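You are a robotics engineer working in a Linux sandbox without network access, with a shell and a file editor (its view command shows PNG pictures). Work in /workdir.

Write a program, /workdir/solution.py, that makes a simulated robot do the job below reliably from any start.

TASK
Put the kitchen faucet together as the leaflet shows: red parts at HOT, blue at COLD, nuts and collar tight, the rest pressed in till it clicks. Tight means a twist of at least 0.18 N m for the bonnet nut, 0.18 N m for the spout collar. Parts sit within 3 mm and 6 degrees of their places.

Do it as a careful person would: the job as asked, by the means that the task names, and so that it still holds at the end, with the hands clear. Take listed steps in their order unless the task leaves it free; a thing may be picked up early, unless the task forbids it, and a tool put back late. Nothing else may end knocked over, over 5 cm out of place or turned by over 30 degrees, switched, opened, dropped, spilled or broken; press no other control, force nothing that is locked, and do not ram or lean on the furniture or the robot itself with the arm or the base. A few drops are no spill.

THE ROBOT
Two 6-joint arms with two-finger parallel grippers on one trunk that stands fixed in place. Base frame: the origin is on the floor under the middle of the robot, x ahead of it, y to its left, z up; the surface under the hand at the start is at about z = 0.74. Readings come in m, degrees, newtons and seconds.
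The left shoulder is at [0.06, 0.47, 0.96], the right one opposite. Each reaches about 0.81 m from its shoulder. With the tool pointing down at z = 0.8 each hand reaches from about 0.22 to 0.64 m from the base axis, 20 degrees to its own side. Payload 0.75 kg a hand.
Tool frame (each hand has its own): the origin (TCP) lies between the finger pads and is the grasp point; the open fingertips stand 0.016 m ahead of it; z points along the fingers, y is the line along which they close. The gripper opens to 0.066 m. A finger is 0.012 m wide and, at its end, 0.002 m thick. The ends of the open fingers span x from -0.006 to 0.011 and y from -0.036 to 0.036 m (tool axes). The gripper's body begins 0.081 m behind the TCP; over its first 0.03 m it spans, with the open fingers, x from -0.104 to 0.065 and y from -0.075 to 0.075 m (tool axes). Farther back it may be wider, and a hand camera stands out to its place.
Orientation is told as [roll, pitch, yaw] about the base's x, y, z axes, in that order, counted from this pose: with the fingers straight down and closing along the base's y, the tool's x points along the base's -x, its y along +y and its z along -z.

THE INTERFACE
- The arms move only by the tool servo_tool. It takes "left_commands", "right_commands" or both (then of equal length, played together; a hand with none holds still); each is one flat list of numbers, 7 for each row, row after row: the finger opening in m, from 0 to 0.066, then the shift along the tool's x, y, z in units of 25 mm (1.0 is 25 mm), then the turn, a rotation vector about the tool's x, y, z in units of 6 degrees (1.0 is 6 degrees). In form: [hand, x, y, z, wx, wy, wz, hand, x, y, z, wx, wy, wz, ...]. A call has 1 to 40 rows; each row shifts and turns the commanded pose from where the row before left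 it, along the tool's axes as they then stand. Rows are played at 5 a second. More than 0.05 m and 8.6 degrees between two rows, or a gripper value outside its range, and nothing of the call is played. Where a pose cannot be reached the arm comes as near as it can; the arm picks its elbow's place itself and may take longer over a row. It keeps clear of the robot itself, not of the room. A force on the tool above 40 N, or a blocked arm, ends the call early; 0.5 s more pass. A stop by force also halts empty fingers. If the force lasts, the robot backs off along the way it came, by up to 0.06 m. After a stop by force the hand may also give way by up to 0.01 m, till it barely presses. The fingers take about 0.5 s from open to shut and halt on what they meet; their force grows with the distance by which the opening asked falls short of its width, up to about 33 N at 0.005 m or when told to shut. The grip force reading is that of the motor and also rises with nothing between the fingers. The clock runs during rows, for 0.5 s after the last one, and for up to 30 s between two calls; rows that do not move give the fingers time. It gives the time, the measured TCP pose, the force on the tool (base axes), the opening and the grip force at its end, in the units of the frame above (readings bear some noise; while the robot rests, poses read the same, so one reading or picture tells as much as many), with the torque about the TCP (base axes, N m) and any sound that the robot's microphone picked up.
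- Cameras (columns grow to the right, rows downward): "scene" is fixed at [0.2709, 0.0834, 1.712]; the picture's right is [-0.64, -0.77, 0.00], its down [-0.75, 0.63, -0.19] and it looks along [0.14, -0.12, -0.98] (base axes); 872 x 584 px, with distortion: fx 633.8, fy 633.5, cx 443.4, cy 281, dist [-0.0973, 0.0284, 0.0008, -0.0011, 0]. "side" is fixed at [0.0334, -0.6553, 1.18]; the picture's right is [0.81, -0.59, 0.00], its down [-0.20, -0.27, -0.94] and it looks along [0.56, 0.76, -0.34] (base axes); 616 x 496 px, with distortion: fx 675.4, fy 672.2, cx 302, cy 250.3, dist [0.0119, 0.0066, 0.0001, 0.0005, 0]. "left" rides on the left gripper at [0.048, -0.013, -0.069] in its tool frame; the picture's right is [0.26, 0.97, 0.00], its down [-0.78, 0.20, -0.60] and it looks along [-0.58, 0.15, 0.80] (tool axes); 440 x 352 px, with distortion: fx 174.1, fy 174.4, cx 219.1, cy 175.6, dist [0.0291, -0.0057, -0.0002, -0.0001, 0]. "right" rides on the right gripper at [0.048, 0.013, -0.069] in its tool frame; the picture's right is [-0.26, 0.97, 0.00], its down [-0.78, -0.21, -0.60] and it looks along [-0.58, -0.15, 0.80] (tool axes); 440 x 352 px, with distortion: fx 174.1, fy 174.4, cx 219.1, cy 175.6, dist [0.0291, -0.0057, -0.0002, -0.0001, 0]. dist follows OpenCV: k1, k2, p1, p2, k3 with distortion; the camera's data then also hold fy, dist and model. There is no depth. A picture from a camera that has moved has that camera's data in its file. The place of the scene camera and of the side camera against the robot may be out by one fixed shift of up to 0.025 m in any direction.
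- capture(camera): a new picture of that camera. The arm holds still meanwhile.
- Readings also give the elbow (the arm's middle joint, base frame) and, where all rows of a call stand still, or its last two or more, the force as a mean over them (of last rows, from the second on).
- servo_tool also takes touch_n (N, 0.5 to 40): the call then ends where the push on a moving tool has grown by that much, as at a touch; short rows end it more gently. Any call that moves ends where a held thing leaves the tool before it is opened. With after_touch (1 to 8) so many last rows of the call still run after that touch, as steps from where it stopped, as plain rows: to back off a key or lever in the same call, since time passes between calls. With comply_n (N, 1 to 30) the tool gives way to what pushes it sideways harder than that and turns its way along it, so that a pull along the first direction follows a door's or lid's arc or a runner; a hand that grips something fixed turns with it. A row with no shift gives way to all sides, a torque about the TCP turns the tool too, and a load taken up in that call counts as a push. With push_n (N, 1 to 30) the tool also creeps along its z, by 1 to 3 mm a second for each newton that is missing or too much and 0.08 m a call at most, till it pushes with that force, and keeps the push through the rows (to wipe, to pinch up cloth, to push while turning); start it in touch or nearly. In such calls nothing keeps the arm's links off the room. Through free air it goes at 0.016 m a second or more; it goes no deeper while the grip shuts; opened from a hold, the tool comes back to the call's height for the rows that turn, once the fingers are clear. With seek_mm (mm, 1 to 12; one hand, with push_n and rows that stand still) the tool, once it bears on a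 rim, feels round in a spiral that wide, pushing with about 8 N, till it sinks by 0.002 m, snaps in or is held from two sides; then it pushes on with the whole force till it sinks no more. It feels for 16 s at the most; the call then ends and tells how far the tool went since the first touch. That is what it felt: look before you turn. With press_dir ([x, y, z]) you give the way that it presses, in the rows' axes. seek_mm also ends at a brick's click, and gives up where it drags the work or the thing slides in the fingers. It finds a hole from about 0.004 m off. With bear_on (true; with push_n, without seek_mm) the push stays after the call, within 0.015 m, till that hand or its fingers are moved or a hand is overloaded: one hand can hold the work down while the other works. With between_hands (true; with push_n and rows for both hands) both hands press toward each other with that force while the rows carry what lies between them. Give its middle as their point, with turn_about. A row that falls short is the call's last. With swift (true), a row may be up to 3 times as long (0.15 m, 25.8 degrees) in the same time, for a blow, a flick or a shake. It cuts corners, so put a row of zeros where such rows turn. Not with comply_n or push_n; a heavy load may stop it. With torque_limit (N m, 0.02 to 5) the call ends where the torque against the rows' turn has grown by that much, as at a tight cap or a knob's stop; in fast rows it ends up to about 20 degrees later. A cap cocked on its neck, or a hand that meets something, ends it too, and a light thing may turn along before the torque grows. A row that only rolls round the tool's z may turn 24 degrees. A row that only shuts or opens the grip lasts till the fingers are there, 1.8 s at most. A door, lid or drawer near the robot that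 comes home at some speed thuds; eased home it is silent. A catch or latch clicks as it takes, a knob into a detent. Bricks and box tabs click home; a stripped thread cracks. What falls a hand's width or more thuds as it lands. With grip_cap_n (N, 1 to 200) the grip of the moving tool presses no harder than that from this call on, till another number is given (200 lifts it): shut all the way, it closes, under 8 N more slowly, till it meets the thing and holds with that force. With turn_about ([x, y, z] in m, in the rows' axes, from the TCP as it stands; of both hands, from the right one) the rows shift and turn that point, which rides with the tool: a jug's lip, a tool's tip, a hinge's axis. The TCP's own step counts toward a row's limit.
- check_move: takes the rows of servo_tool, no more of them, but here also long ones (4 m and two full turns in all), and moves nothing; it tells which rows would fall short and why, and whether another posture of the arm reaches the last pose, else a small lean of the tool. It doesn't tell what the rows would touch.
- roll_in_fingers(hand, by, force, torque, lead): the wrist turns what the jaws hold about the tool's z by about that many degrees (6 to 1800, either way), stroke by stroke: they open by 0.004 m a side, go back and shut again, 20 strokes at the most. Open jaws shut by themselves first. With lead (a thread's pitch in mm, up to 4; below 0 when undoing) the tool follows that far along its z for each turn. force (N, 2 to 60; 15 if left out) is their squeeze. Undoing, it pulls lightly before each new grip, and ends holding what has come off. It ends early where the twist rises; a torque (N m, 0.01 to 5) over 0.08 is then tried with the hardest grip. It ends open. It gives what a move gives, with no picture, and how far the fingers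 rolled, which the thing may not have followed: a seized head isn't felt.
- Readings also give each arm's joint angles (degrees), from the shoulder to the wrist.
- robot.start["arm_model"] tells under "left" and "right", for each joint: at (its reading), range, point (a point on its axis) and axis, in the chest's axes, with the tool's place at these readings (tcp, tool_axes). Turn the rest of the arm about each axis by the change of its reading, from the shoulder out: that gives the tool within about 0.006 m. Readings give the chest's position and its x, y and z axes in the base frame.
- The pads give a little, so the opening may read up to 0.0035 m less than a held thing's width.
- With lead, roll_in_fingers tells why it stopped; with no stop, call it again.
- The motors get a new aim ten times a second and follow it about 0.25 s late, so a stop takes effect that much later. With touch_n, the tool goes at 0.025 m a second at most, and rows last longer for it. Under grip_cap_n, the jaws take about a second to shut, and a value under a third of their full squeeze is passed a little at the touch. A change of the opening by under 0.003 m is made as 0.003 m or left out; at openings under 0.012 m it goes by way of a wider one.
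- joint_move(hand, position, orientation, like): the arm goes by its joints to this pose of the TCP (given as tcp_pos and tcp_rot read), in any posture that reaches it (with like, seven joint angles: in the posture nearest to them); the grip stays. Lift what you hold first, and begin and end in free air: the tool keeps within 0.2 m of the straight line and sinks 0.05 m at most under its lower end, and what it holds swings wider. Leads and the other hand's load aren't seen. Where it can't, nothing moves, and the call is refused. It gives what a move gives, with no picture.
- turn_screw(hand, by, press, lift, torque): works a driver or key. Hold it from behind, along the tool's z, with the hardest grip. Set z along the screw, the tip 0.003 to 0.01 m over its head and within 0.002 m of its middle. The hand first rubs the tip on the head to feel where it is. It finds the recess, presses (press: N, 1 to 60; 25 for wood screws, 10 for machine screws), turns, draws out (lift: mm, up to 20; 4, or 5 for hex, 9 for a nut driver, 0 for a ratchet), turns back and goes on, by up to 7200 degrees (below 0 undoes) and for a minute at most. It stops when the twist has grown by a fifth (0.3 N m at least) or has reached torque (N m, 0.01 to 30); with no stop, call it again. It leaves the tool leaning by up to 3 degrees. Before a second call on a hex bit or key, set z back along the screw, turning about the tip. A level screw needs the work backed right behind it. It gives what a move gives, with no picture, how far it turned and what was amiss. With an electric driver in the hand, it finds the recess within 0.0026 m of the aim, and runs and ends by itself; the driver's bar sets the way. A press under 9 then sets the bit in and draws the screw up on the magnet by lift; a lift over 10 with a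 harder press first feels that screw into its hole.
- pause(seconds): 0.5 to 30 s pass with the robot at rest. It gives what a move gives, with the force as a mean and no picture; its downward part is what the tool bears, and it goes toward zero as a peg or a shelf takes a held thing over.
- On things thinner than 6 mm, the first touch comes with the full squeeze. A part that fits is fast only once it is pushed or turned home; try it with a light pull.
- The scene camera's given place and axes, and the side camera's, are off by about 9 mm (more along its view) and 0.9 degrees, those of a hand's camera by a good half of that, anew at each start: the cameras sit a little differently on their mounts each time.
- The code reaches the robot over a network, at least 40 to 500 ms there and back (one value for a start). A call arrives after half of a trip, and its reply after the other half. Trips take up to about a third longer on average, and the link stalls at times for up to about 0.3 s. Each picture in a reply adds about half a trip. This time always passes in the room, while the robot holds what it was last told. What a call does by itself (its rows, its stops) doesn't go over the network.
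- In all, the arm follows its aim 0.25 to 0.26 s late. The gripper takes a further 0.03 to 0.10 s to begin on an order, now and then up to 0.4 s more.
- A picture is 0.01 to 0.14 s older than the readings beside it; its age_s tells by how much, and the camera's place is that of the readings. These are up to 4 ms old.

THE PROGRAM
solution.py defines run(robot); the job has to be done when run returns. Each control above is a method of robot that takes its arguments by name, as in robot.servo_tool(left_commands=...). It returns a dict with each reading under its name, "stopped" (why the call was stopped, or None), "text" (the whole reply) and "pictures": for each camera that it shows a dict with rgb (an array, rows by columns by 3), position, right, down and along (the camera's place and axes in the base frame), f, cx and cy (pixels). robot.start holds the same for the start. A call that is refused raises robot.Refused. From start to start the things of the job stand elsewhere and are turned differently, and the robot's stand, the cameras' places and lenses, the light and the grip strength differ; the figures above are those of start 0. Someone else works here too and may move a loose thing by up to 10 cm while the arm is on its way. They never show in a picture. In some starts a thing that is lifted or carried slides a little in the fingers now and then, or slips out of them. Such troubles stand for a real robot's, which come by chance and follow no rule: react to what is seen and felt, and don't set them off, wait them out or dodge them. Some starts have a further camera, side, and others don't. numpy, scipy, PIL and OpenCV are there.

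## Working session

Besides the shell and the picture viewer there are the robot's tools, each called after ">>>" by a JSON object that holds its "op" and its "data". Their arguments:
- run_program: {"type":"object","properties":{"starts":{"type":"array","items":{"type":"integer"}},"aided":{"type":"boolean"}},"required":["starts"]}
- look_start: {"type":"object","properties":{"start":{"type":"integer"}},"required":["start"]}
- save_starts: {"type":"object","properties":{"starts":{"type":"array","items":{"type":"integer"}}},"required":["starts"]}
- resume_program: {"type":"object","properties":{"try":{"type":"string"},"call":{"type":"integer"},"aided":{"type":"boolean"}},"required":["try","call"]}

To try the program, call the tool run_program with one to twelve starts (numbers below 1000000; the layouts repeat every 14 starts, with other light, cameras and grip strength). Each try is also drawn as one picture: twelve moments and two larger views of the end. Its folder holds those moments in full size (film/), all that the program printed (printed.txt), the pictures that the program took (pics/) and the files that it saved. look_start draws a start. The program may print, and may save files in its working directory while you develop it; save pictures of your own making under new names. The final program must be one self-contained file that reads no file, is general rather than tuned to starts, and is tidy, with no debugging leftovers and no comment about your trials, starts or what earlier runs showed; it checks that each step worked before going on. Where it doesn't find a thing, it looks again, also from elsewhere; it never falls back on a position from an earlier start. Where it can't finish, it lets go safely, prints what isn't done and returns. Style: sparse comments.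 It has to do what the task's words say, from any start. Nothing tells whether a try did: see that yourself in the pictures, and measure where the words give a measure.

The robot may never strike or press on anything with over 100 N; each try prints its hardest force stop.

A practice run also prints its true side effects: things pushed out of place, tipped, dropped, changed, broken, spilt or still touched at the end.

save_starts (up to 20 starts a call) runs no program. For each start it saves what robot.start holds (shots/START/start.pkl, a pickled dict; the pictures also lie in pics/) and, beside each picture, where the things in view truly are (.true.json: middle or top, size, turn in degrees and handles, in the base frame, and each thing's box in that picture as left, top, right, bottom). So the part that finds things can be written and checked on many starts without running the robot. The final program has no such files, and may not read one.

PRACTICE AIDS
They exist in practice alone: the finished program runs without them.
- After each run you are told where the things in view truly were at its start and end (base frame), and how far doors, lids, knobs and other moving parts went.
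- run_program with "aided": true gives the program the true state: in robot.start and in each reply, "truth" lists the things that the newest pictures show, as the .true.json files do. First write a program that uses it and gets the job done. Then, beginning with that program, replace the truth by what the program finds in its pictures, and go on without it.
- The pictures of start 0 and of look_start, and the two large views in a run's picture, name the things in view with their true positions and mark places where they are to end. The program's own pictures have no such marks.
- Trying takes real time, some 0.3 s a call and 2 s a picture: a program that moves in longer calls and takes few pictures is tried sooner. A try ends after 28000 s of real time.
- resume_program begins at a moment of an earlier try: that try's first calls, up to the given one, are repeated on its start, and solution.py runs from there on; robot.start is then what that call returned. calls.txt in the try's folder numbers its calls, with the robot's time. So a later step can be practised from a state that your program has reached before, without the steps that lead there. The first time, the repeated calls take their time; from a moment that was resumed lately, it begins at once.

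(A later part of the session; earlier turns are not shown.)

```bash
cd /workdir && cat src/e_room.py
```

```text
# ---------------------------------------------------------------- the work area

LOOSE, HELD, SEATED, FITTED, LOST = range(5)


class Thing:
    def __init__(self, shape, T, stance=None):
        self.shape, self.state, self.home = shape, LOOSE, False
        self.lay(T, stance or shape)

    def lay(self, T, stance):
        self.T, self.stance = T @ stance.rest, stance if stance.tilt else self.shape

    @property
    def p(self):
        return self.T[:3, 3]

    @property
    def yaw(self):
        return yaw_of(self.T)

    def on(self, port):
        return norm((self.p - port)[:2]) < .008 and self.p[2] > SLAB

    def lost(self):
        """The thing still counts as being in the way till stock is taken anew."""
        self.state = LOST
        return Lost(f"the {self.shape.name} isn't in its place")


class Room:
    """What stands where, in the faucet's frame."""

    def __init__(self):
        self.things = []

    def faucet(self, eye):
        """The edges of the faucet as far as it's built."""
        fitted = [(t.shape, t.T, apply(inv(t.T), eye)) for t in self.things if t.state == FITTED and t.shape is not SPOUT]
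        edges = joined([faucet_body(eye)] + [placed(T, shape(near)) for shape, T, near in fitted])
        seen = np.ones(len(edges[0]), bool)
        for shape, T, near in fitted:
            seen &= ~shape.hides(apply(inv(T), edges[0]), near)
        return [e[seen] for e in edges]

    def top(self, port):
        """The height of what's built on a port."""
        return max([PORT_TOP] + [t.p[2] + t.shape.height for t in self.things if t.state == FITTED and t.on(port)])

    def gaps(self, P, skip=None):
        """The distance of each point from the furniture, the faucet and the things, but for the table."""
        leaflet = np.c_[.11 + .4 * (P[:, 2] - TABLE) - P[:, 0], abs(P[:, 1] - .07) - .26, P[:, 2] - 1.02]
        gaps = [outside(leaflet), outside(SHELF - P[:, :2]), box_distance(P, (-.0643, -.159, 0), (.0643, .159, SLAB)),
                box_distance(P, (-.031, -.135, 0), (.031, .135, DECK))]
        gaps = np.min(gaps + [cylinder_distance(P - centre, outer, 0, PORT_TOP) for centre, outer, _ in PORTS], 0)
        for thing in self.things:
            near = abs(P - thing.p).max(1) < (.3 if thing.shape.period > np.pi else .11)
            if thing is not skip and thing.state != HELD and near.any():
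                gaps[near] = np.minimum(gaps[near], thing.shape.distance(apply(inv(thing.T), P[near])))
        return gaps

    def strain(self, arm, poses, body, skip=None, bound=np.inf):
        """How awkward and how cramped the worst of some poses of a hand is. From the bound on it counts as endless."""
        worst, q = 0., None
        for T in poses:
            q = arm.inverse(T, q) if T[2, 2] < -.4 else None
            if q is None or not arm.allows(q, 1):
                return np.inf
            strain = norm([max(0, 66 * DEG - q[2]) / (15 * DEG), q[3] / (60 * DEG), q[5] / (100 * DEG), np.arccos(-T[2, 2]) / (40 * DEG)]) ** 2
            strain += 4 * sum(norm(untwist(inv(T) @ bad) / np.repeat([.04, 12 * DEG], 3)) < 1 for bad in arm.failures)
            if strain < bound:
                P = arm.outline(q, body)
                behind = np.minimum(norm(P - T[:3, 3], axis=1), .15)
                gap = (np.minimum(self.gaps(P + 4 * MM * UP, skip), P[:, 2] + 5 * MM - TABLE) - .03 * behind).min()
                strain += (max(0, .012 - gap) / .004) ** 2 if gap > -.002 else np.inf
            if strain >= bound:
                return np.inf
            worst = max(worst, strain)
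        return worst

    def easiest(self, arm, thing, options):
        """The least strain, and its choice, among pairs of a choice and the poses that a hand takes for it round a thing."""
        facing = lambda T: np.cos(bearing(T[:3, 2] - .4 * T[:3, 0]) - arm.azimuth(T[:3, 3]))
        best, body = (np.inf, None), gripper_points(RECIPES[thing.shape].opening)
        for choice, poses in sorted((o for o in options if facing(o[1][0]) > -.25), key=lambda o: -facing(o[1][0])):
            best = min(best, (self.strain(arm, poses, body, thing, best[0]), choice), key=first)
        return best

    def clearings(self, thing, side):
        """Free places on the table between the arms, some way apart, the best first. Side is a y to tend to."""
        spots = grid((-.22, -.14, TABLE), (-.1, .14, TABLE), .015)[::2]
        free = np.min([self.gaps(spots + z * UP, thing) for z in (.01, .03)], 0)
        merit = np.minimum(free, .06) - norm(spots[:, :2] - [-.17, side / 2], axis=1) / 8
        return [T[:3, 3] for T in peaks(np.array([pose(p) for p in spots]), merit, 6, .04)]

    def haunts(self, shape, pics, count):
        """Fits of a shape, each with its stance, and the quality that they need: batch by batch, the likeliest places first."""
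        board, hole = HOLES.get(shape, (None, (0, 0, 0)))
        hole = np.array(hole) * MM
        yield [(fit_upright(pics, shape, upright([*apply(t.T, hole)[:2], TABLE + hole[2]], t.yaw)), shape)
               for t in self.things if t.shape is board], .33
        if shape in ZONES:
            yield sweep(pics, shape, ZONES[shape], TABLE, count), .38
        fits = sweep(pics, shape, ZONES[SPOUT_BOARD] if shape is SPOUT else BENCH, TABLE + hole[2], count)
        yield fits + [fit for stance in STANCES.get(shape, []) for fit in sweep(pics, stance, BENCH, TABLE, count)], .38

    def take_stock(self, pics):
        """Finds the things on the table anew in pictures."""
        self.things = [t for t in self.things if t.state == HELD or t.state != LOST and t.p[2] > SLAB]
        for shape, count in STOCK:
            missing = lambda: sum(t.shape is shape for t in self.things) < count
            batches = self.haunts(shape, pics, count + 4)
            while missing() and (batch := next(batches, None)):
                for fit, stance in sorted(batch[0], key=lambda f: -f[0].quality * f[0].support / (f[0].support + 20)):
                    if missing() and fit.quality > batch[1] and not self.taken(shape, fit.T):
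                        self.things.append(Thing(shape, fit.T, stance))

    def taken(self, shape, T, skip=None):
        """Tells whether another part stands in that place, or a board lies over it."""
        for other in self.things if isinstance(shape, Part) else []:
            if isinstance(other.shape, Board):
                if T[2, 3] < TABLE + MM and other.shape.distance(apply(inv(other.T), [T[:3, 3] + .005 * UP]))[0] < 0:
                    return True
            elif other is not skip and other.state != HELD and norm((other.p - T[:3, 3])[:2]) < .02:
                return True
        return False


def fit_upright(pics, stance, T):
    """Fits a thing that rests on something level."""
    views = [(pic, pic.T) for pic in pics if norm(pic.T[:3, 3] - T[:3, 3]) < .45]
    return Fit(views, stance, T, spread([3, 3, .3], [1 if stance is SPOUT else .3] * 2 + [8 if stance.period else .01]))


def sweep(pics, stance, area, z, count):
    """The likeliest fits of a stance in an area, each paired with it. Boards and the spout come in roughly square."""
    step = 6 * DEG if stance.period > np.pi and not stance.tilt else 15 * DEG
    yaws = span(36 * DEG, step) if step < 15 * DEG else np.arange(0, stance.period or step, step)
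    return [(fit_upright(pics, stance, T), stance) for T in scan(pics, stance, *area, z, yaws, count)]


class Roadmap:
    """Finds a way between two postures of an arm that keeps clear of everything."""

    LEVERS = np.array([.6, .55, .45, .22, .22, .12])

    def __init__(self, room, arm, end, opening, other):
        self.room, self.arm, self.other, self.nodes = room, arm, inv(other.tool), [arm.q, end]
        self.body = gripper_points(opening)
        if arm.thing:
            self.body = np.r_[self.body, apply(arm.held, arm.thing.shape.points)]
        self.ends = [(P, self.gaps(P)) for P in (arm.outline(q, self.body) for q in self.nodes)]
        self.edges = {}

    def gaps(self, P):
        hand = box_distance(apply(self.other, P), GRIPPER_BODY.min(0), [*GRIPPER_BODY.max(0)[:2], .016])
        return np.minimum(np.minimum(self.room.gaps(P), hand), P[:, 2] - TABLE)

    def toll(self, postures):
        """The price of being near things in each posture. What is near at an end needs only draw away."""
        P = np.array([self.arm.outline(q, self.body) for q in postures])
        gaps = self.gaps(P.reshape(-1, 3)).reshape(P.shape[:2])
        enough = np.minimum(*(gap - MM + .2 * norm(P - Q, axis=2) for Q, gap in self.ends))
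        lack = lambda margin: np.maximum(np.minimum(enough, margin) - gaps, 0).max(1)
        return np.where(lack(.006) > 0, np.inf, (lack(.03) / .008) ** 2)

    def price(self, a, b):
        length = norm((b - a) * self.LEVERS)
        for n in (3, int(length / .012) + 1):
            postures = a + (np.arange(n)[:, None] + .5) / n * (b - a)
            tolls = self.toll(postures)
            if tolls.max() == np.inf or not all(map(self.arm.allows, postures[n // 6::n // 3 + 1])):
                return np.inf
        return .03 + length * (1 + tolls.mean()) + .05 * tolls.max()

    def grow(self, count, random):
        """Adds postures round and between the ends, mostly over and in front of them."""
        a, b = (self.arm.forward(q)[0][:3, 3] for q in self.nodes[:2])
        for _ in range(count):
            shares = np.clip(random.uniform(-.7, 1.7) + random.normal(0, 1, 3) * random.integers(2), 0, 1)
            q, far = self.nodes[0] + shares.mean() * (self.nodes[1] - self.nodes[0]), random.uniform(.02, .15)
            shift = random.normal([-.4, .2 * self.arm.sign, .5], .6) * far
            turn = random.normal(0, 1, 3) * [1.2, 1.2, 3] * far * random.integers(2)
            q = self.arm.inverse(pose(a + shares * (b - a) + shift, expm(turn) @ self.arm.forward(q)[0][:3, :3]), q)
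            if q is not None and self.arm.allows(q, .5) and self.toll([q])[0] < 6:
                self.nodes.append(q)

    def cheapest(self, among, caution, patience):
        """The cheapest chain among some nodes. An edge is only priced once a promising chain uses it."""
        nodes, best = np.array(self.nodes)[among], (np.inf, [])
        lengths, tolls = norm((nodes[:, None] - nodes) * self.LEVERS, axis=2), self.toll(nodes)
        prices = .03 + lengths * (1 + caution * lengths + (tolls[:, None] + tolls) / 2)
        for _ in range(patience):
            totals, before = dijkstra(prices, indices=0, return_predecessors=True)
            if totals[1] >= best[0]:
                break
            chain = [1]
            while chain[0]:
                chain.insert(0, before[chain[0]])
            for i, j in zip(chain, chain[1:]):
                if (among[i], among[j]) not in self.edges:
                    self.edges[among[i], among[j]] = self.price(nodes[i], nodes[j])
                prices[i, j] = self.edges[among[i], among[j]]
                if prices[i, j] == np.inf:
                    break
            best = min(best, (prices[chain[:-1], chain[1:]].sum(), [among[i] for i in chain]))
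        return best

    def find(self):
        """Joint angles along the way, closer together where it's tight."""
        random, length = np.random.default_rng(len(self.arm.sightings)), norm((self.nodes[1] - self.nodes[0]) * self.LEVERS)
        best = self.cheapest([0, 1], 0, 1)
        for count, fair in ((80, 1.3), (120, 2.5), (250, np.inf)):
            if best[0] >= fair * (length + .05):
                self.grow(count, random)
                chain = self.cheapest(list(range(len(self.nodes))), 6, count)[1]
                best = min(best, self.cheapest([0, 1, *chain[1:-1]], 0, 30))
        legs = [(self.nodes[i], self.nodes[j]) for i, j in zip(best[1], best[1][1:])]
        paces = [.035 / np.sqrt(1 + min(self.toll(np.linspace(a, b, 7)).max(), 8)) for a, b in legs]
        return [q for (a, b), pace in zip(legs, paces) for q in self.arm.swing(a, b, pace)[0]]
```

```bash
cd /workdir && sed -n 1,300p src/f_job.py
```

```text
# ---------------------------------------------------------------- the job

class Recipe:
    """How a part is taken and fitted, in mm: the grip's height over its foot, the fingers' opening and the widths that they
    may close to; the foot's height over the port where it hovers, at the rims it has to pass, at rest and at home.
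    The force, in N, is the hardest that it's pressed with."""

    def __init__(self, grip, opening, widths, hover, rims, rest, home, finish, force, leans=(0, 10, 20, 28, 35, 42)):
        self.grip, self.opening, self.hover, self.rest, self.home = np.array([grip, opening, hover, rest, home]) * MM
        self.widths, self.rims = np.array(widths) * MM, np.array(rims) * MM
        self.finish, self.force, self.leans = finish, force, np.array(leans) * DEG

    def holds(self, width):
        return self.widths[0] < width < self.widths[1]

    def grasp(self, azimuth, lean, rest=np.eye(4)):
        """The tool's pose in the frame of a part that rests so."""
        x, y, z = apply(rest, self.grip * UP)
        return inv(rest) @ hand_pose([x, y, max(z, .009)], azimuth, lean) @ pose(-PAD)

    def seat(self, port):
        return port + (PORT_TOP + self.home) * UP


RECIPES = {
    BUSHING: Recipe(27, 42, (22.5, 28), 3, [0], -17, -20, "push", 28),
    **dict.fromkeys((RED_CARTRIDGE, BLUE_CARTRIDGE), Recipe(36, 38, (12, 17.5), 3, [0], -24, -25, "push", 20)),
    COLLAR: Recipe(16, 56, (35, 42), 12, [9, 0], -5.5, -10.3, "screw", 4),
    NUT: Recipe(11, 54, (32, 38.5), 6, [0], -5, -10, "screw", 4),
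    SPOUT: Recipe(85, 45, (14.5, 19), 20, [15], -23, -26, "click", 40, (45, 50, 55)),
    HANDLE: Recipe(25, 42, (19, 30), 34, [31], 17, 14.7, "click", 40),
    **dict.fromkeys((RED_BUTTON, BLUE_BUTTON), Recipe(13.3, 34, (14, 19), 50, [], 46, 42.3, "click", 28))}
STEPS = [(BUSHING, MIDDLE), (RED_CARTRIDGE, HOT), (BLUE_CARTRIDGE, COLD), (COLLAR, MIDDLE), (NUT, HOT), (NUT, COLD),
         (SPOUT, MIDDLE), (HANDLE, HOT), (HANDLE, COLD), (RED_BUTTON, HOT), (BLUE_BUTTON, COLD)]
# The left hand's x, y, z, azimuth and lean; the right hand's are their mirror images.
VIEWS = [(-.13, .11, 1.04, -15, 5), (-.06, .2, 1.03, -90, 0), (-.08, .14, 1.03, 50, 0), (-.21, .17, .94, -10, 0),
         (-.19, .05, .92, -80, 0), (-.17, .04, .93, 30, 0), (-.06, .07, .93, -40, 10), (0, .03, .92, -50, 30)]
PARK, WATCH = (-.25, .3, 1.02, 0, 0), (-.21, .08, 1.08, -20, 15)
ROUND_ABOUT = np.arange(-180, 180, 15) * DEG
ROLLED_OVER = np.array([-25, -30, -35, -40]) * DEG  # leans that reach under the spout
TIGHT, PITCH = .3, .005 / (1050 * DEG)


def stance(arm, x, y, z, azimuth, lean):
    return hand_pose([x, arm.sign * y, z], arm.sign * azimuth * DEG, lean * DEG)


def raised(T, by):
    return pose(by * UP) @ T


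def backed(T, by):
    return T @ pose(-by * UP)


def approach(shape, T):
    """The tool's pose before a grasp, with the fingertips over the part."""
    return backed(T, min(shape.height - RECIPES[shape].grip + .026, .05) / -T[2, 2])


class Descent:
    """A held part that goes straight down toward a pose, with heights counted from there."""

    def __init__(self, arm, T):
        self.arm, self.T = arm, T

    def at(self, z):
        return raised(self.T, z) @ inv(self.arm.held)

    @property
    def foot(self):
        return self.arm.held[:3, 3]

    @property
    def level(self):
        return apply(self.arm.tool, self.foot)[2] - self.T[2, 3]

    def push(self, z, force=0):
        self.arm.move(self.at(z), .004, load=-force * UP, tip=self.foot)

    def enter(self, rim, rest):
        """Takes the foot past a rim, feeling for the hole if it catches."""
        caught = lambda: self.level > max(rim - .0035, (rim + rest) / 2)
        self.push(max(rim - .005, rest))
        if caught():
            self.push(self.level, 3)
        if caught():
            self.arm.seek()
        return not caught()

    def nestle(self):
        """Feels for a shallow hole, and goes on from the pose in which the part found it."""
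        self.arm.seek()
        self.T = raised(self.arm.tool @ self.arm.held, -self.level)

    def press(self, recipe, most):
        """Presses the part on, harder and harder, and tells whether it got to where it should."""
        depth = self.level
        with contextlib.suppress(Trouble):
            for force in range(4, most + 1, 4):
                if self.arm.sounds or recipe.finish == "push" and force > 18 and depth < recipe.home + MM:
                    break
                self.push(min(self.level, recipe.rest), force)
                depth = self.level
            self.push(depth)
        if recipe.finish == "click":
            return bool(self.arm.sounds)
        return depth < (recipe.rest if recipe.finish == "screw" else recipe.home) + .003


class Job:
    def __init__(self, robot):
        self.robot, self.arms, self.room = robot, [Arm(robot, side) for side in ("left", "right")], Room()
        self.arm, self.done, self.surveys, self.faults = None, 0, 0, (Trouble, robot.Refused)

    def begin(self):
        for arm in self.arms:
            arm.fold()
            arm.jump(arm.inverse(stance(arm, *PARK)))
        self.persist("finding the faucet", self.survey)

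    def persist(self, name, action, *args):
        """Tries an action anew after each trouble, looking round first if a thing has gone astray."""
        astray = False
        for _ in range(8):
            try:
                if astray or any(t.state == LOST for t in self.room.things):
                    self.survey()
                    astray = False
                return action(*args)
            except self.faults as trouble:
                print(f"{name}: {trouble}")
                astray |= isinstance(trouble, Lost)
                for arm in self.arms:
                    with contextlib.suppress(*self.faults):
                        self.back_out(arm)
        raise Trouble(f"{name}: given up")

    def build(self, shape, port):
        thing = next((t for t in self.room.things if t.shape is shape and t.state == SEATED and t.on(port)), None)
        if not thing:
            for arm in self.arms:
                if arm.thing and arm.thing.shape is not shape:
                    self.put_aside(arm)
            self.arm = next((arm for arm in self.arms if arm.thing), None) or self.fetch(shape, port)
            thing = self.release(self.arm, port, self.insert(self.arm, port))
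        self.finish(thing, port)

    def back_out(self, arm):
        """Gives up a part that has left the fingers, and takes the hand out of a tight spot."""
        if arm.thing and arm.width < SHUT:
            thing, port = arm.thing, STEPS[self.done][1]
            thing.T = arm.tool @ arm.held
            if thing.on(port) and thing.p[2] < PORT_TOP + RECIPES[thing.shape].hover:
                self.release(arm, port)
            else:
                thing.state, arm.thing = LOST, None
        if arm.thing or self.room.gaps(apply(arm.tool, gripper_points(arm.width))).min() < .01:
            arm.failures.append(arm.tool)
            if not arm.thing:
                arm.grip(max(arm.opening, arm.width + .012))
            self.withdraw(arm)

    def withdraw(self, arm, by=.035):
        """Lifts a hand, or draws it back along its fingers if it's empty."""
        here = arm.tool
        inward = pose(-by / 4 * heading(arm.azimuth(here[:3, 3])))
        goals = [raised(here, by) if arm.thing else backed(here, by), inward @ raised(here, by), raised(here, by / 2)]
        for goal in [goal for goal in goals if arm.inverse(goal) is not None][:1]:
            arm.move(goal, .008, load=0)

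    def other(self, arm):
        return self.arms[arm is self.arms[0]]

    def go(self, arm, goal, opening=None):
        path = Roadmap(self.room, arm, arm.reach(goal), max(arm.width, opening or 0), self.other(arm)).find()
        if not path:
            arm.failures.append(goal)
            raise Trouble(f"no free way for the {arm.side} hand to {goal[:3, 3].round(3)}")
        arm.follow(path, opening=opening)

    def park(self, arm):
        if norm(arm.miss(stance(arm, *PARK))[:3]) > .04:
            self.go(arm, stance(arm, *PARK))

    def travel(self, arm, goal, opening=None):
        self.park(self.other(arm))
        self.go(arm, goal, opening)

    # Looking

    def look(self, arm):
        pic = arm.look()
        arm.register(pic, self.room.faucet)
        return pic

    def overhead(self):
        """The scene camera's picture, placed by the faucet in it, or None."""
        pic = Picture(self.robot.capture(camera="scene")["pictures"]["scene"])
        pic.T = pose(np.mean([arm.errors[:3] for arm in self.arms], 0)) @ self.arms[0].base @ pic.T
        fit = find_faucet(pic, self.room.faucet, spread(20, 1.2))
        if fit:
            pic.T = inv(fit.T) @ pic.T
            return pic

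    def survey(self):
        """Calibrates both arms on the faucet and finds the loose things, each time from slightly different views."""
        pics, turn = [], 2.4 * self.surveys
        change = np.r_[.02 * heading(turn), 15 * np.sin(turn), 0] * (self.surveys > 0)
        self.surveys += 1
        for arm in self.arms:
            taken = []
            for goal in [stance(arm, *(view + change)) for view in VIEWS]:
                if (arm.sightings or goal[2, 3] > 1) and self.room.strain(arm, [goal], gripper_points(OPEN + .02)) < 5:
                    self.travel(arm, goal, None if arm.thing else OPEN)
                    if not arm.finger_fit:
                        arm.find_fingers()
                    taken.append(self.look(arm))
            if len(arm.sightings) < 3 or not arm.finger_fit:
                raise Trouble(f"the {arm.side} camera hasn't made out the faucet and its own fingers")
            for pic in reversed(taken):
                arm.register(pic, self.room.faucet)
            arm.calibrate()
            for pic in taken:
                pic.T = arm.camera_jacobian(pic.q)[0]
            pics += taken
        self.room.take_stock(pics)

    def locate(self, arm, thing, wide=False):
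        """Looks at a loose thing from close by. Tells how far it is from where it was thought to be."""
        pic, shape, stance, before = self.look(arm), thing.shape, thing.stance, thing.p
        T = thing.T @ inv(stance.rest)
        fits, area = [fit_upright([pic], stance, T)], T[:2, 3] + [[-.03], [.03]]
        if wide and shape is not SPOUT:
            fits += [fit for fit, _ in sweep([pic], stance, area, T[2, 3], 3)]
        fit = max(fits, key=lambda f: f.score * (1.4 if f is fits[0] else not self.room.taken(shape, f.T, thing)))
        others = [other for other in STANCES.get(shape, []) if other.tilt != stance.tilt and T[2, 3] < TABLE + 2 * MM]
        rivals = [rival for other in others for rival, _ in sweep([pic], other, area, TABLE, 2) if rival.support > fit.support]
        if fit.quality < max([.3] + [rival.quality - .15 for rival in rivals]):
            raise thing.lost()
        thing.lay(fit.T, stance)
        return norm(thing.p - before)

    def inspect(self, arm, watcher=None):
        """Measures how the part sits in the fingers, and where the faucet is."""
        shape, grip, pic = arm.thing.shape, RECIPES[arm.thing.shape].grip, arm.look()
        if arm.width < SHUT:
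            raise Trouble("it has left the fingers")
        behind = copy.deepcopy(pic)
        for hull in shape.hulls():
            behind.cover(apply(inv(arm.eye) @ arm.held, hull), 5)
        arm.register(behind, self.room.faucet)
        views, model = [(pic, arm.eye)], HELD_SPOUT if shape is SPOUT else STANCES[shape][0] if arm.thing.stance.tilt else shape
        if watcher:
            views += [(far, inv(arm.tool) @ far.T) for far in (self.look(watcher), self.overhead()) if far]
            moves = lattice([0], span(.004, .002), span(.032, .004), span(12 * DEG, 1.5 * DEG))
            change = untwist(inv(arm.gripped) @ search(views[1:], model, arm.held, spread([2, 2, 4], [1.5, 1.5, 4]), moves, 6).T)
            arm.gripped = arm.gripped @ upright(change[2] * UP, change[5])
        pads = inv(arm.gripped) @ pose(PAD, expm([np.pi / 2, 0, 0]))
        cov = lambda deg: adjoint(pads) @ spread([1.5, 1.5, .3], [.6, .6, deg]) @ adjoint(pads).T + spread(.01, [.01, .01, .01 if watcher else 2])
        swivels = pads @ lattice(*[span(.006, .002)] * 2, [0], span(20 * DEG, 4 * DEG) if shape.height > .016 else [0]) @ inv(pads)
        drops = lattice([0], [0], np.arange(.012 * (shape is SPOUT), -min(shape.height - grip, .08), -.004), [0])
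        fit = Fit(views, model, arm.gripped, cov(.7))
        slid = search(views, model, arm.gripped, cov(3 if shape.height > .016 else 1), (swivels[:, None] @ drops).reshape(-1, 4, 4), 5)
        sideways = norm(apply(inv(slid.T) @ arm.gripped, grip * UP)[:2])
        if slid.score > (1.2 + .12 * sideways / MM) * fit.score + 2:
            fit, arm.gripped = slid, slid.T
        arm.held = fit.T
        return fit

    def check(self, arm, thing, port):
        """Tells how far over its home a part is seen to sit on a port, or None if it isn't there."""
        pic, recipe = self.look(arm), RECIPES[thing.shape]
        home = upright(recipe.seat(port), thing.yaw)
        rises = lattice([0], [0], np.arange(-.002, recipe.hover - recipe.home, .001), [0])
        fit = search([(pic, pic.T)], thing.shape, home, spread([.4, .4, 3], [.5, .5, 4 if thing.shape.period else .01]), rises)
        if fit.quality > .33:
            thing.T = fit.T
            return fit.T[2, 3] - home[2, 3]

    # Planning

    def berth(self, arm, thing, grasp, foot, free=False):
        """The strain and the yaw of the easiest way to set a part down."""
        yaws = np.arange(0, 2 * np.pi, thing.shape.period) if thing.shape.period and not free else ROUND_ABOUT
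        ends = [(yaw, upright(foot, yaw) @ grasp) for yaw in yaws]
        return self.room.easiest(arm, thing, [(yaw, [T, raised(T, .05), backed(T, .03)]) for yaw, T in ends])

    def grasp(self, arm, thing, lean):
        """The strain and the pose of the easiest grasp at a lean."""
        shape, recipe = thing.shape, RECIPES[thing.shape]
        azimuths = {HANDLE: np.arange(1, 8, 2) * np.pi / 4, SPOUT: np.array([75, 90]) * DEG}.get(shape, ROUND_ABOUT)
        if thing.stance.tilt and thing.stance.period:
            azimuths = 0, np.pi
        ends = [(grasp, thing.T @ grasp) for grasp in (recipe.grasp(azimuth, lean, thing.stance.rest) for azimuth in azimuths)]
        strain, grasp = self.room.easiest(arm, thing, [(grasp, [T, approach(shape, T), raised(T, .04)]) for grasp, T in ends])
        return strain + 4 * (lean < 0), arm, grasp
```

```bash
cd /workdir && sed -n 301,602p src/f_job.py
```

```text
    def plan(self, thing, foot, free=False):
        """The strain, the arm and the grasp with which a thing is best taken to a port, or to a free place."""
        best = np.inf, None, None
        for leans in (RECIPES[thing.shape].leans, ROLLED_OVER)[:1 + free]:
            options = [self.grasp(arm, thing, lean) for arm in self.arms for lean in leans if best[0] > 7]
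            for strain, arm, grasp in sorted(options, key=first):
                if strain < best[0]:
                    best = min(best, (strain + self.berth(arm, thing, grasp, foot, free)[0], arm, grasp), key=first)
        return best

    def effort(self, thing, T, home, later):
        """The strain of taking a thing home from a pose, with some further things in the way."""
        before = self.room.things, thing.T
        self.room.things, thing.T = self.room.things + later, T
        strain = self.plan(thing, home)[0]
        self.room.things, thing.T = before
        return strain

    def relay(self, thing, home, later=()):
        """A plan to stand a thing where it's easier to take, if that's worth it."""
        best, plan = self.effort(thing, thing.T, home, list(later)), None
        for spot in self.room.clearings(thing, home[1]):
            if best < 7:
                break
            there, arm, grasp = self.plan(thing, spot, True)
            if there + 3 < best:
                T = upright(spot, self.berth(arm, thing, grasp, spot, True)[1])
                strain = there + 2 + self.effort(thing, T, home, list(later))
                if strain < best:
                    best, plan = strain, (arm, grasp, spot, thing.shape)
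        return plan

    def resting_place(self, arm, thing, grasp):
        """The strain, the place and the stance for putting a thing down, as upright as the grasp allows."""
        best = np.inf, thing.p, thing.shape
        for stance in STANCES.get(thing.shape, [thing.shape]):
            for spot in self.room.clearings(thing, arm.sign * .1)[:4] if 20 * stance.tilt < best[0] else []:
                best = min(best, (20 * stance.tilt + self.berth(arm, thing, stance.rest @ grasp, spot, True)[0], spot, stance), key=first)
        return best

    def righting(self, thing):
        """A plan to lay a toppled thing nearer to upright or, failing that, to turn it to where this is easier."""
        best = np.inf, None
        for strain, arm, grasp in sorted((self.grasp(arm, thing, lean * DEG) for arm in self.arms for lean in range(-40, 51, 10)), key=first):
            if strain < best[0]:
                there, *where = self.resting_place(arm, thing, grasp)
                best = min(best, (strain + there, (arm, grasp, *where)), key=first)
        return best[1]

    # Handling

    def choose(self, shape, port):
        loose = [t for t in self.room.things if t.shape is shape and t.state == LOOSE]
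        if not loose:
            raise Lost(f"no {shape.name} in sight")
        return max(loose, key=lambda t: t.on(port) + t.p[1] * port[1])

    def stage(self, shape, port, later=()):
        """Moves a part across the table till a hand that can fit it can also take it."""
        for _ in range(6):
            thing = self.choose(shape, port)
            plan = self.righting(thing) if thing.stance.tilt else shape is not SPOUT and self.relay(thing, RECIPES[shape].seat(port), later)
            if not plan:
                break
            arm, grasp, spot, stance = plan
            if self.pick(arm, thing, grasp):
                self.set_down(arm, spot, stance)
        return thing

    def fetch(self, shape, port):
        """Gets a part into a hand. What the spout will bar the way to is moved beforehand."""
        if shape is SPOUT:
            for step in STEPS[self.done + 1:]:
                self.stage(*step, [Thing(SPOUT, upright(RECIPES[SPOUT].seat(port)))])
        for _ in range(4):
            thing = self.stage(shape, port)
            _, arm, grasp = self.plan(thing, RECIPES[shape].seat(port))
            if not arm:
                raise Lost(f"the {shape.name} is out of reach")
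            if self.pick(arm, thing, grasp):
                return arm
        raise Lost(f"couldn't get hold of the {shape.name}")

    def pick(self, arm, thing, grasp):
        """Takes a thing, unless it turns out to stand elsewhere."""
        shape, recipe = thing.shape, RECIPES[thing.shape]
        goal = lambda back=0.: backed(thing.T @ grasp, back)
        self.travel(arm, approach(shape, goal()), recipe.opening)
        if self.locate(arm, thing, True) > .008:
            return False
        for back, pace in ((.016, .012), (0, .006)):
            arm.move(goal(back), pace)
            arm.settle(goal(back), within=(.8 if back == 0 else 2) * MM)
            self.locate(arm, thing)
        arm.settle(goal(), within=MM, tries=2)
        with contextlib.suppress(Trouble):
            arm.grip(0, grip_cap_n=7)
        arm.grip(0, grip_cap_n=200)
        if not recipe.holds(arm.width):
            arm.failures.append(goal())
            self.let_go(arm, recipe)
            raise thing.lost()
        arm.thing, arm.held, thing.state = thing, inv(arm.tool) @ thing.T, HELD
        arm.held[1, 3] -= apply(arm.held, recipe.grip * UP)[1]
        arm.gripped = arm.held
        edge = np.clip(thing.p[:2], (-.0643, -.159), (.0643, .159))
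        away, reach = np.r_[thing.p[:2] - edge, 0], .035 if shape is HANDLE else shape.radius + .004
        if thing.p[2] < TABLE + 2 * MM and 0 < norm(away) < reach:
            arm.move(pose(away * (reach / norm(away) - 1) + 2 * MM * UP) @ arm.tool, .006, load=0)
        start = arm.tool
        for lift in (.02, .04, .062)[:3 if shape is SPOUT else 2]:
            arm.move(raised(start, lift), .008, load=0)
        self.inspect(arm)
        if shape is SPOUT and (arm.tool @ arm.held)[2, 3] < thing.p[2] + .035:
            arm.move(raised(arm.tool, thing.p[2] - (arm.tool @ arm.held)[2, 3]), .008, load=0)
            thing.state = LOOSE
            self.let_go(arm, recipe)
            return False
        return True

    def let_go(self, arm, recipe):
        arm.grip(recipe.opening)
        arm.thing = None
        self.withdraw(arm, .03)

    def set_down(self, arm, spot, stance):
        thing = arm.thing
        yaw = self.berth(arm, thing, stance.rest @ inv(arm.held), spot, True)[1]
        if yaw is None:
            raise Trouble(f"no room to put the {thing.shape.name} down")
        down = Descent(arm, upright(spot, yaw) @ stance.rest)
        self.travel(arm, down.at(.03))
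        self.inspect(arm)
        for z in (.008, .002):
            arm.move(down.at(z), .006)
            arm.settle(down.at(z), down.foot)
        down.push(-.002)
        T = arm.tool @ arm.held @ inv(stance.rest)
        thing.lay(upright([*T[:2, 3], TABLE], yaw_of(T)), stance)
        thing.state = LOOSE
        self.let_go(arm, RECIPES[thing.shape])

    def put_aside(self, arm):
        self.set_down(arm, *self.resting_place(arm, arm.thing, inv(arm.held))[1:])

    def release(self, arm, port, home=False):
        """Leaves the held part on a port."""
        thing, T = arm.thing, arm.tool @ arm.held
        thing.lay(upright(port + T[2, 3] * UP, yaw_of(T)), thing.shape)
        thing.state, thing.home = SEATED, home
        self.let_go(arm, RECIPES[thing.shape])
        return thing

    def finish(self, thing, port):
        """Tightens or presses a part that needs it and makes sure, if need be from a second view, that it's home."""
        recipe = RECIPES[thing.shape]
        if recipe.finish == "screw":
            self.screw(thing, port)
        elif recipe.finish == "click" and not thing.home:
            thing.home = thing.shape is not SPOUT and self.tamp(thing, port)
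        arm, rises = self.arm, []
        for back in (0, .03, .06):
            if back:
                self.go(arm, pose([-back / 2, 0, back / 2]) @ arm.tool)
            rise = self.check(arm, thing, port)
            if rise is not None and rise < .0028 and (thing.home or recipe.finish != "click"):
                thing.T, thing.state = upright(recipe.seat(port), thing.yaw), FITTED
                return
            rises += [] if rise is None else [rise]
        if not rises:
            raise thing.lost()
        thing.state = SEATED if recipe.finish == "screw" else LOOSE
        raise Trouble(f"the {thing.shape.name} isn't home")

    def insert(self, arm, port):
        """Seats the held part on a port, and tells whether it could also be pressed home."""
        shape, recipe = arm.thing.shape, RECIPES[arm.thing.shape]
        strain, yaw = self.berth(arm, arm.thing, inv(arm.held), recipe.seat(port))
        if strain == np.inf:
            self.put_aside(arm)
            raise Trouble(f"the {shape.name} sits askew in the fingers")
        mouth, watcher = upright(port + PORT_TOP * UP, yaw), self.other(arm) if shape is SPOUT else None
        self.travel(arm, Descent(arm, mouth).at(self.room.top(port) - PORT_TOP + .018))
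        if watcher:
            self.go(watcher, stance(watcher, *WATCH), OPEN)
        for attempt in range(4):
            down = Descent(arm, mouth)
            self.align(down, recipe.hover, watcher)
            arm.sounds.clear()
            if all(down.enter(rim, recipe.rest) for rim in recipe.rims):
                down.push(recipe.rest)
                if watcher:
                    self.align(down, recipe.rest, watcher)
                if not len(recipe.rims) and not down.press(recipe, 8):
                    down.nestle()
                home = down.press(recipe, recipe.force)
                if home or not recipe.holds(arm.width) or attempt and down.level < recipe.rest + MM:
                    return home
            down.push(down.level)
            down.push(recipe.hover + .003)
        raise Trouble(f"the {shape.name} won't go in")

    def tamp(self, thing, port):
        """Presses a seated part home with the fingertips, which stand as they did when they let it go."""
        arm, recipe = self.arm, RECIPES[thing.shape]
        up, tips = arm.held[:3, 2], finger_section(0, 1, 0) * [1, 0, 1]
        arm.held = pose(tips[(tips @ up).argmin()] - thing.shape.height * up, arm.held[:3, :3])
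        down = Descent(arm, upright(port + PORT_TOP * UP, thing.yaw))
        self.travel(arm, down.at(recipe.rest + .015), .008)
        self.look(arm)
        arm.move(down.at(recipe.rest + .004), .004)
        arm.settle(down.at(recipe.rest + .004), down.foot)
        arm.sounds.clear()
        home = down.press(recipe, 36)
        down.push(recipe.rest + .005)
        self.let_go(arm, recipe)
        return home

    def align(self, down, z, watcher):
        arm = down.arm
        for i in range(4):
            self.inspect(arm, watcher)
            miss = arm.miss(down.at(z), down.foot)
            if i and norm(miss[:2]) < (.5 + .3 * i) * MM and abs(miss[2]) < 2 * MM and norm(miss[3:]) < 1.5 * DEG:
                return
            if norm(miss[:3]) > 4 * MM or norm(miss[3:]) > 3 * DEG:
                arm.move(down.at(z), .005)
            arm.settle(down.at(z), down.foot, .5 * MM)

    def strokes(self, thing, port):
        """The arm, the lean and the azimuths for the longest easy stroke round a port."""
        recipe, options = RECIPES[thing.shape], []
        home, body = pose(recipe.seat(port)), gripper_points(recipe.opening)
        for arm, lean in itertools.product(self.arms, recipe.leans):
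            azimuths = arm.azimuth(port) + np.arange(60, -61, -10) * DEG
            grasps = [home @ recipe.grasp(a, lean) for a in azimuths]
            strains = np.array([self.room.strain(arm, [T, backed(T, .03)], body, thing) for T in grasps])
            options += [(strains[i:j + 1].max() ** 1.5 + 20 / (j - i), arm, lean, np.linspace(azimuths[i], azimuths[j], (j - i + 3) // 2))
                        for i, j in itertools.combinations(range(len(azimuths)), 2) if j > i + 1]
        strain, *best = min(options, key=first)
        if strain == np.inf:
            raise Trouble(f"no room to turn the {thing.shape.name}")
        return best

    def screw(self, thing, port):
        """Turns a nut down stroke by stroke, till it has twice held out against the grip."""
        recipe = RECIPES[thing.shape]
        arm, lean, azimuths = self.strokes(thing, port)
        at = lambda azimuth: pose(thing.p) @ recipe.grasp(azimuth, lean)
        arc = lambda a, b: [q for q in (arm.inverse(at(x)) for x in np.linspace(a, b, 2 + int(abs(b - a) / (7.5 * DEG)))[1:]) if q is not None]
        self.arm, turned, tight, twists = arm, 0., 0, []
        thing.T = upright(port + np.clip(thing.p[2], PORT_TOP + recipe.home, PORT_TOP + recipe.rest) * UP)
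        self.travel(arm, backed(at(azimuths[0]), .03), recipe.opening)
        arm.move(at(azimuths[0]), .01)
        self.look(arm)
        while tight < 2:
            if turned > 2000 * DEG:
                raise Trouble(f"the {thing.shape.name} doesn't get tight")
            arm.settle(at(azimuths[0]), within=1.2 * MM, tries=2)
            arm.grip(0, grip_cap_n=21 if turned < 1300 * DEG else 200)
            if not recipe.holds(arm.width):
                arm.grip(recipe.opening)
                self.withdraw(arm)
                if self.check(arm, thing, port) is None:
                    raise thing.lost()
                raise Trouble(f"the fingers missed the {thing.shape.name}")
            for a, b in zip(azimuths, azimuths[1:]):
                arm.follow(arc(a, b), load=-3 * UP * (turned < 200 * DEG))
                twists.append(arm.torque[2])
                turned += a - b
                tight += int(np.clip((twists[-1] - np.clip(np.median(twists), .08, .2)) / TIGHT, 0, 2))
                thing.T[2, 3] = max(thing.p[2] - PITCH * (a - b), PORT_TOP + recipe.home)
                if tight >= 2:
                    break
            arm.follow(arc(a, b)[-1:], load=0, opening=recipe.opening, rest=3)
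            if tight < 2:
                arm.follow(arc(b, azimuths[0]))
        self.withdraw(arm, .03)

    def leave(self):
        """Puts down what a hand still holds and takes the hands clear."""
        for arm in self.arms:
            try:
                if arm.thing:
                    self.put_aside(arm)
                self.park(arm)
            except self.faults as trouble:
                print(trouble)


def run(robot):
    job = Job(robot)
    try:
        job.begin()
        for step in STEPS:
            job.persist(step[0].name, job.build, *step)
            job.done += 1
    except job.faults as trouble:
        print(trouble)
    job.leave()
    left = [shape.name for shape, _ in STEPS[job.done:]]
    print("Not fitted: " + ", ".join(left) if left else "The faucet is together.")
```

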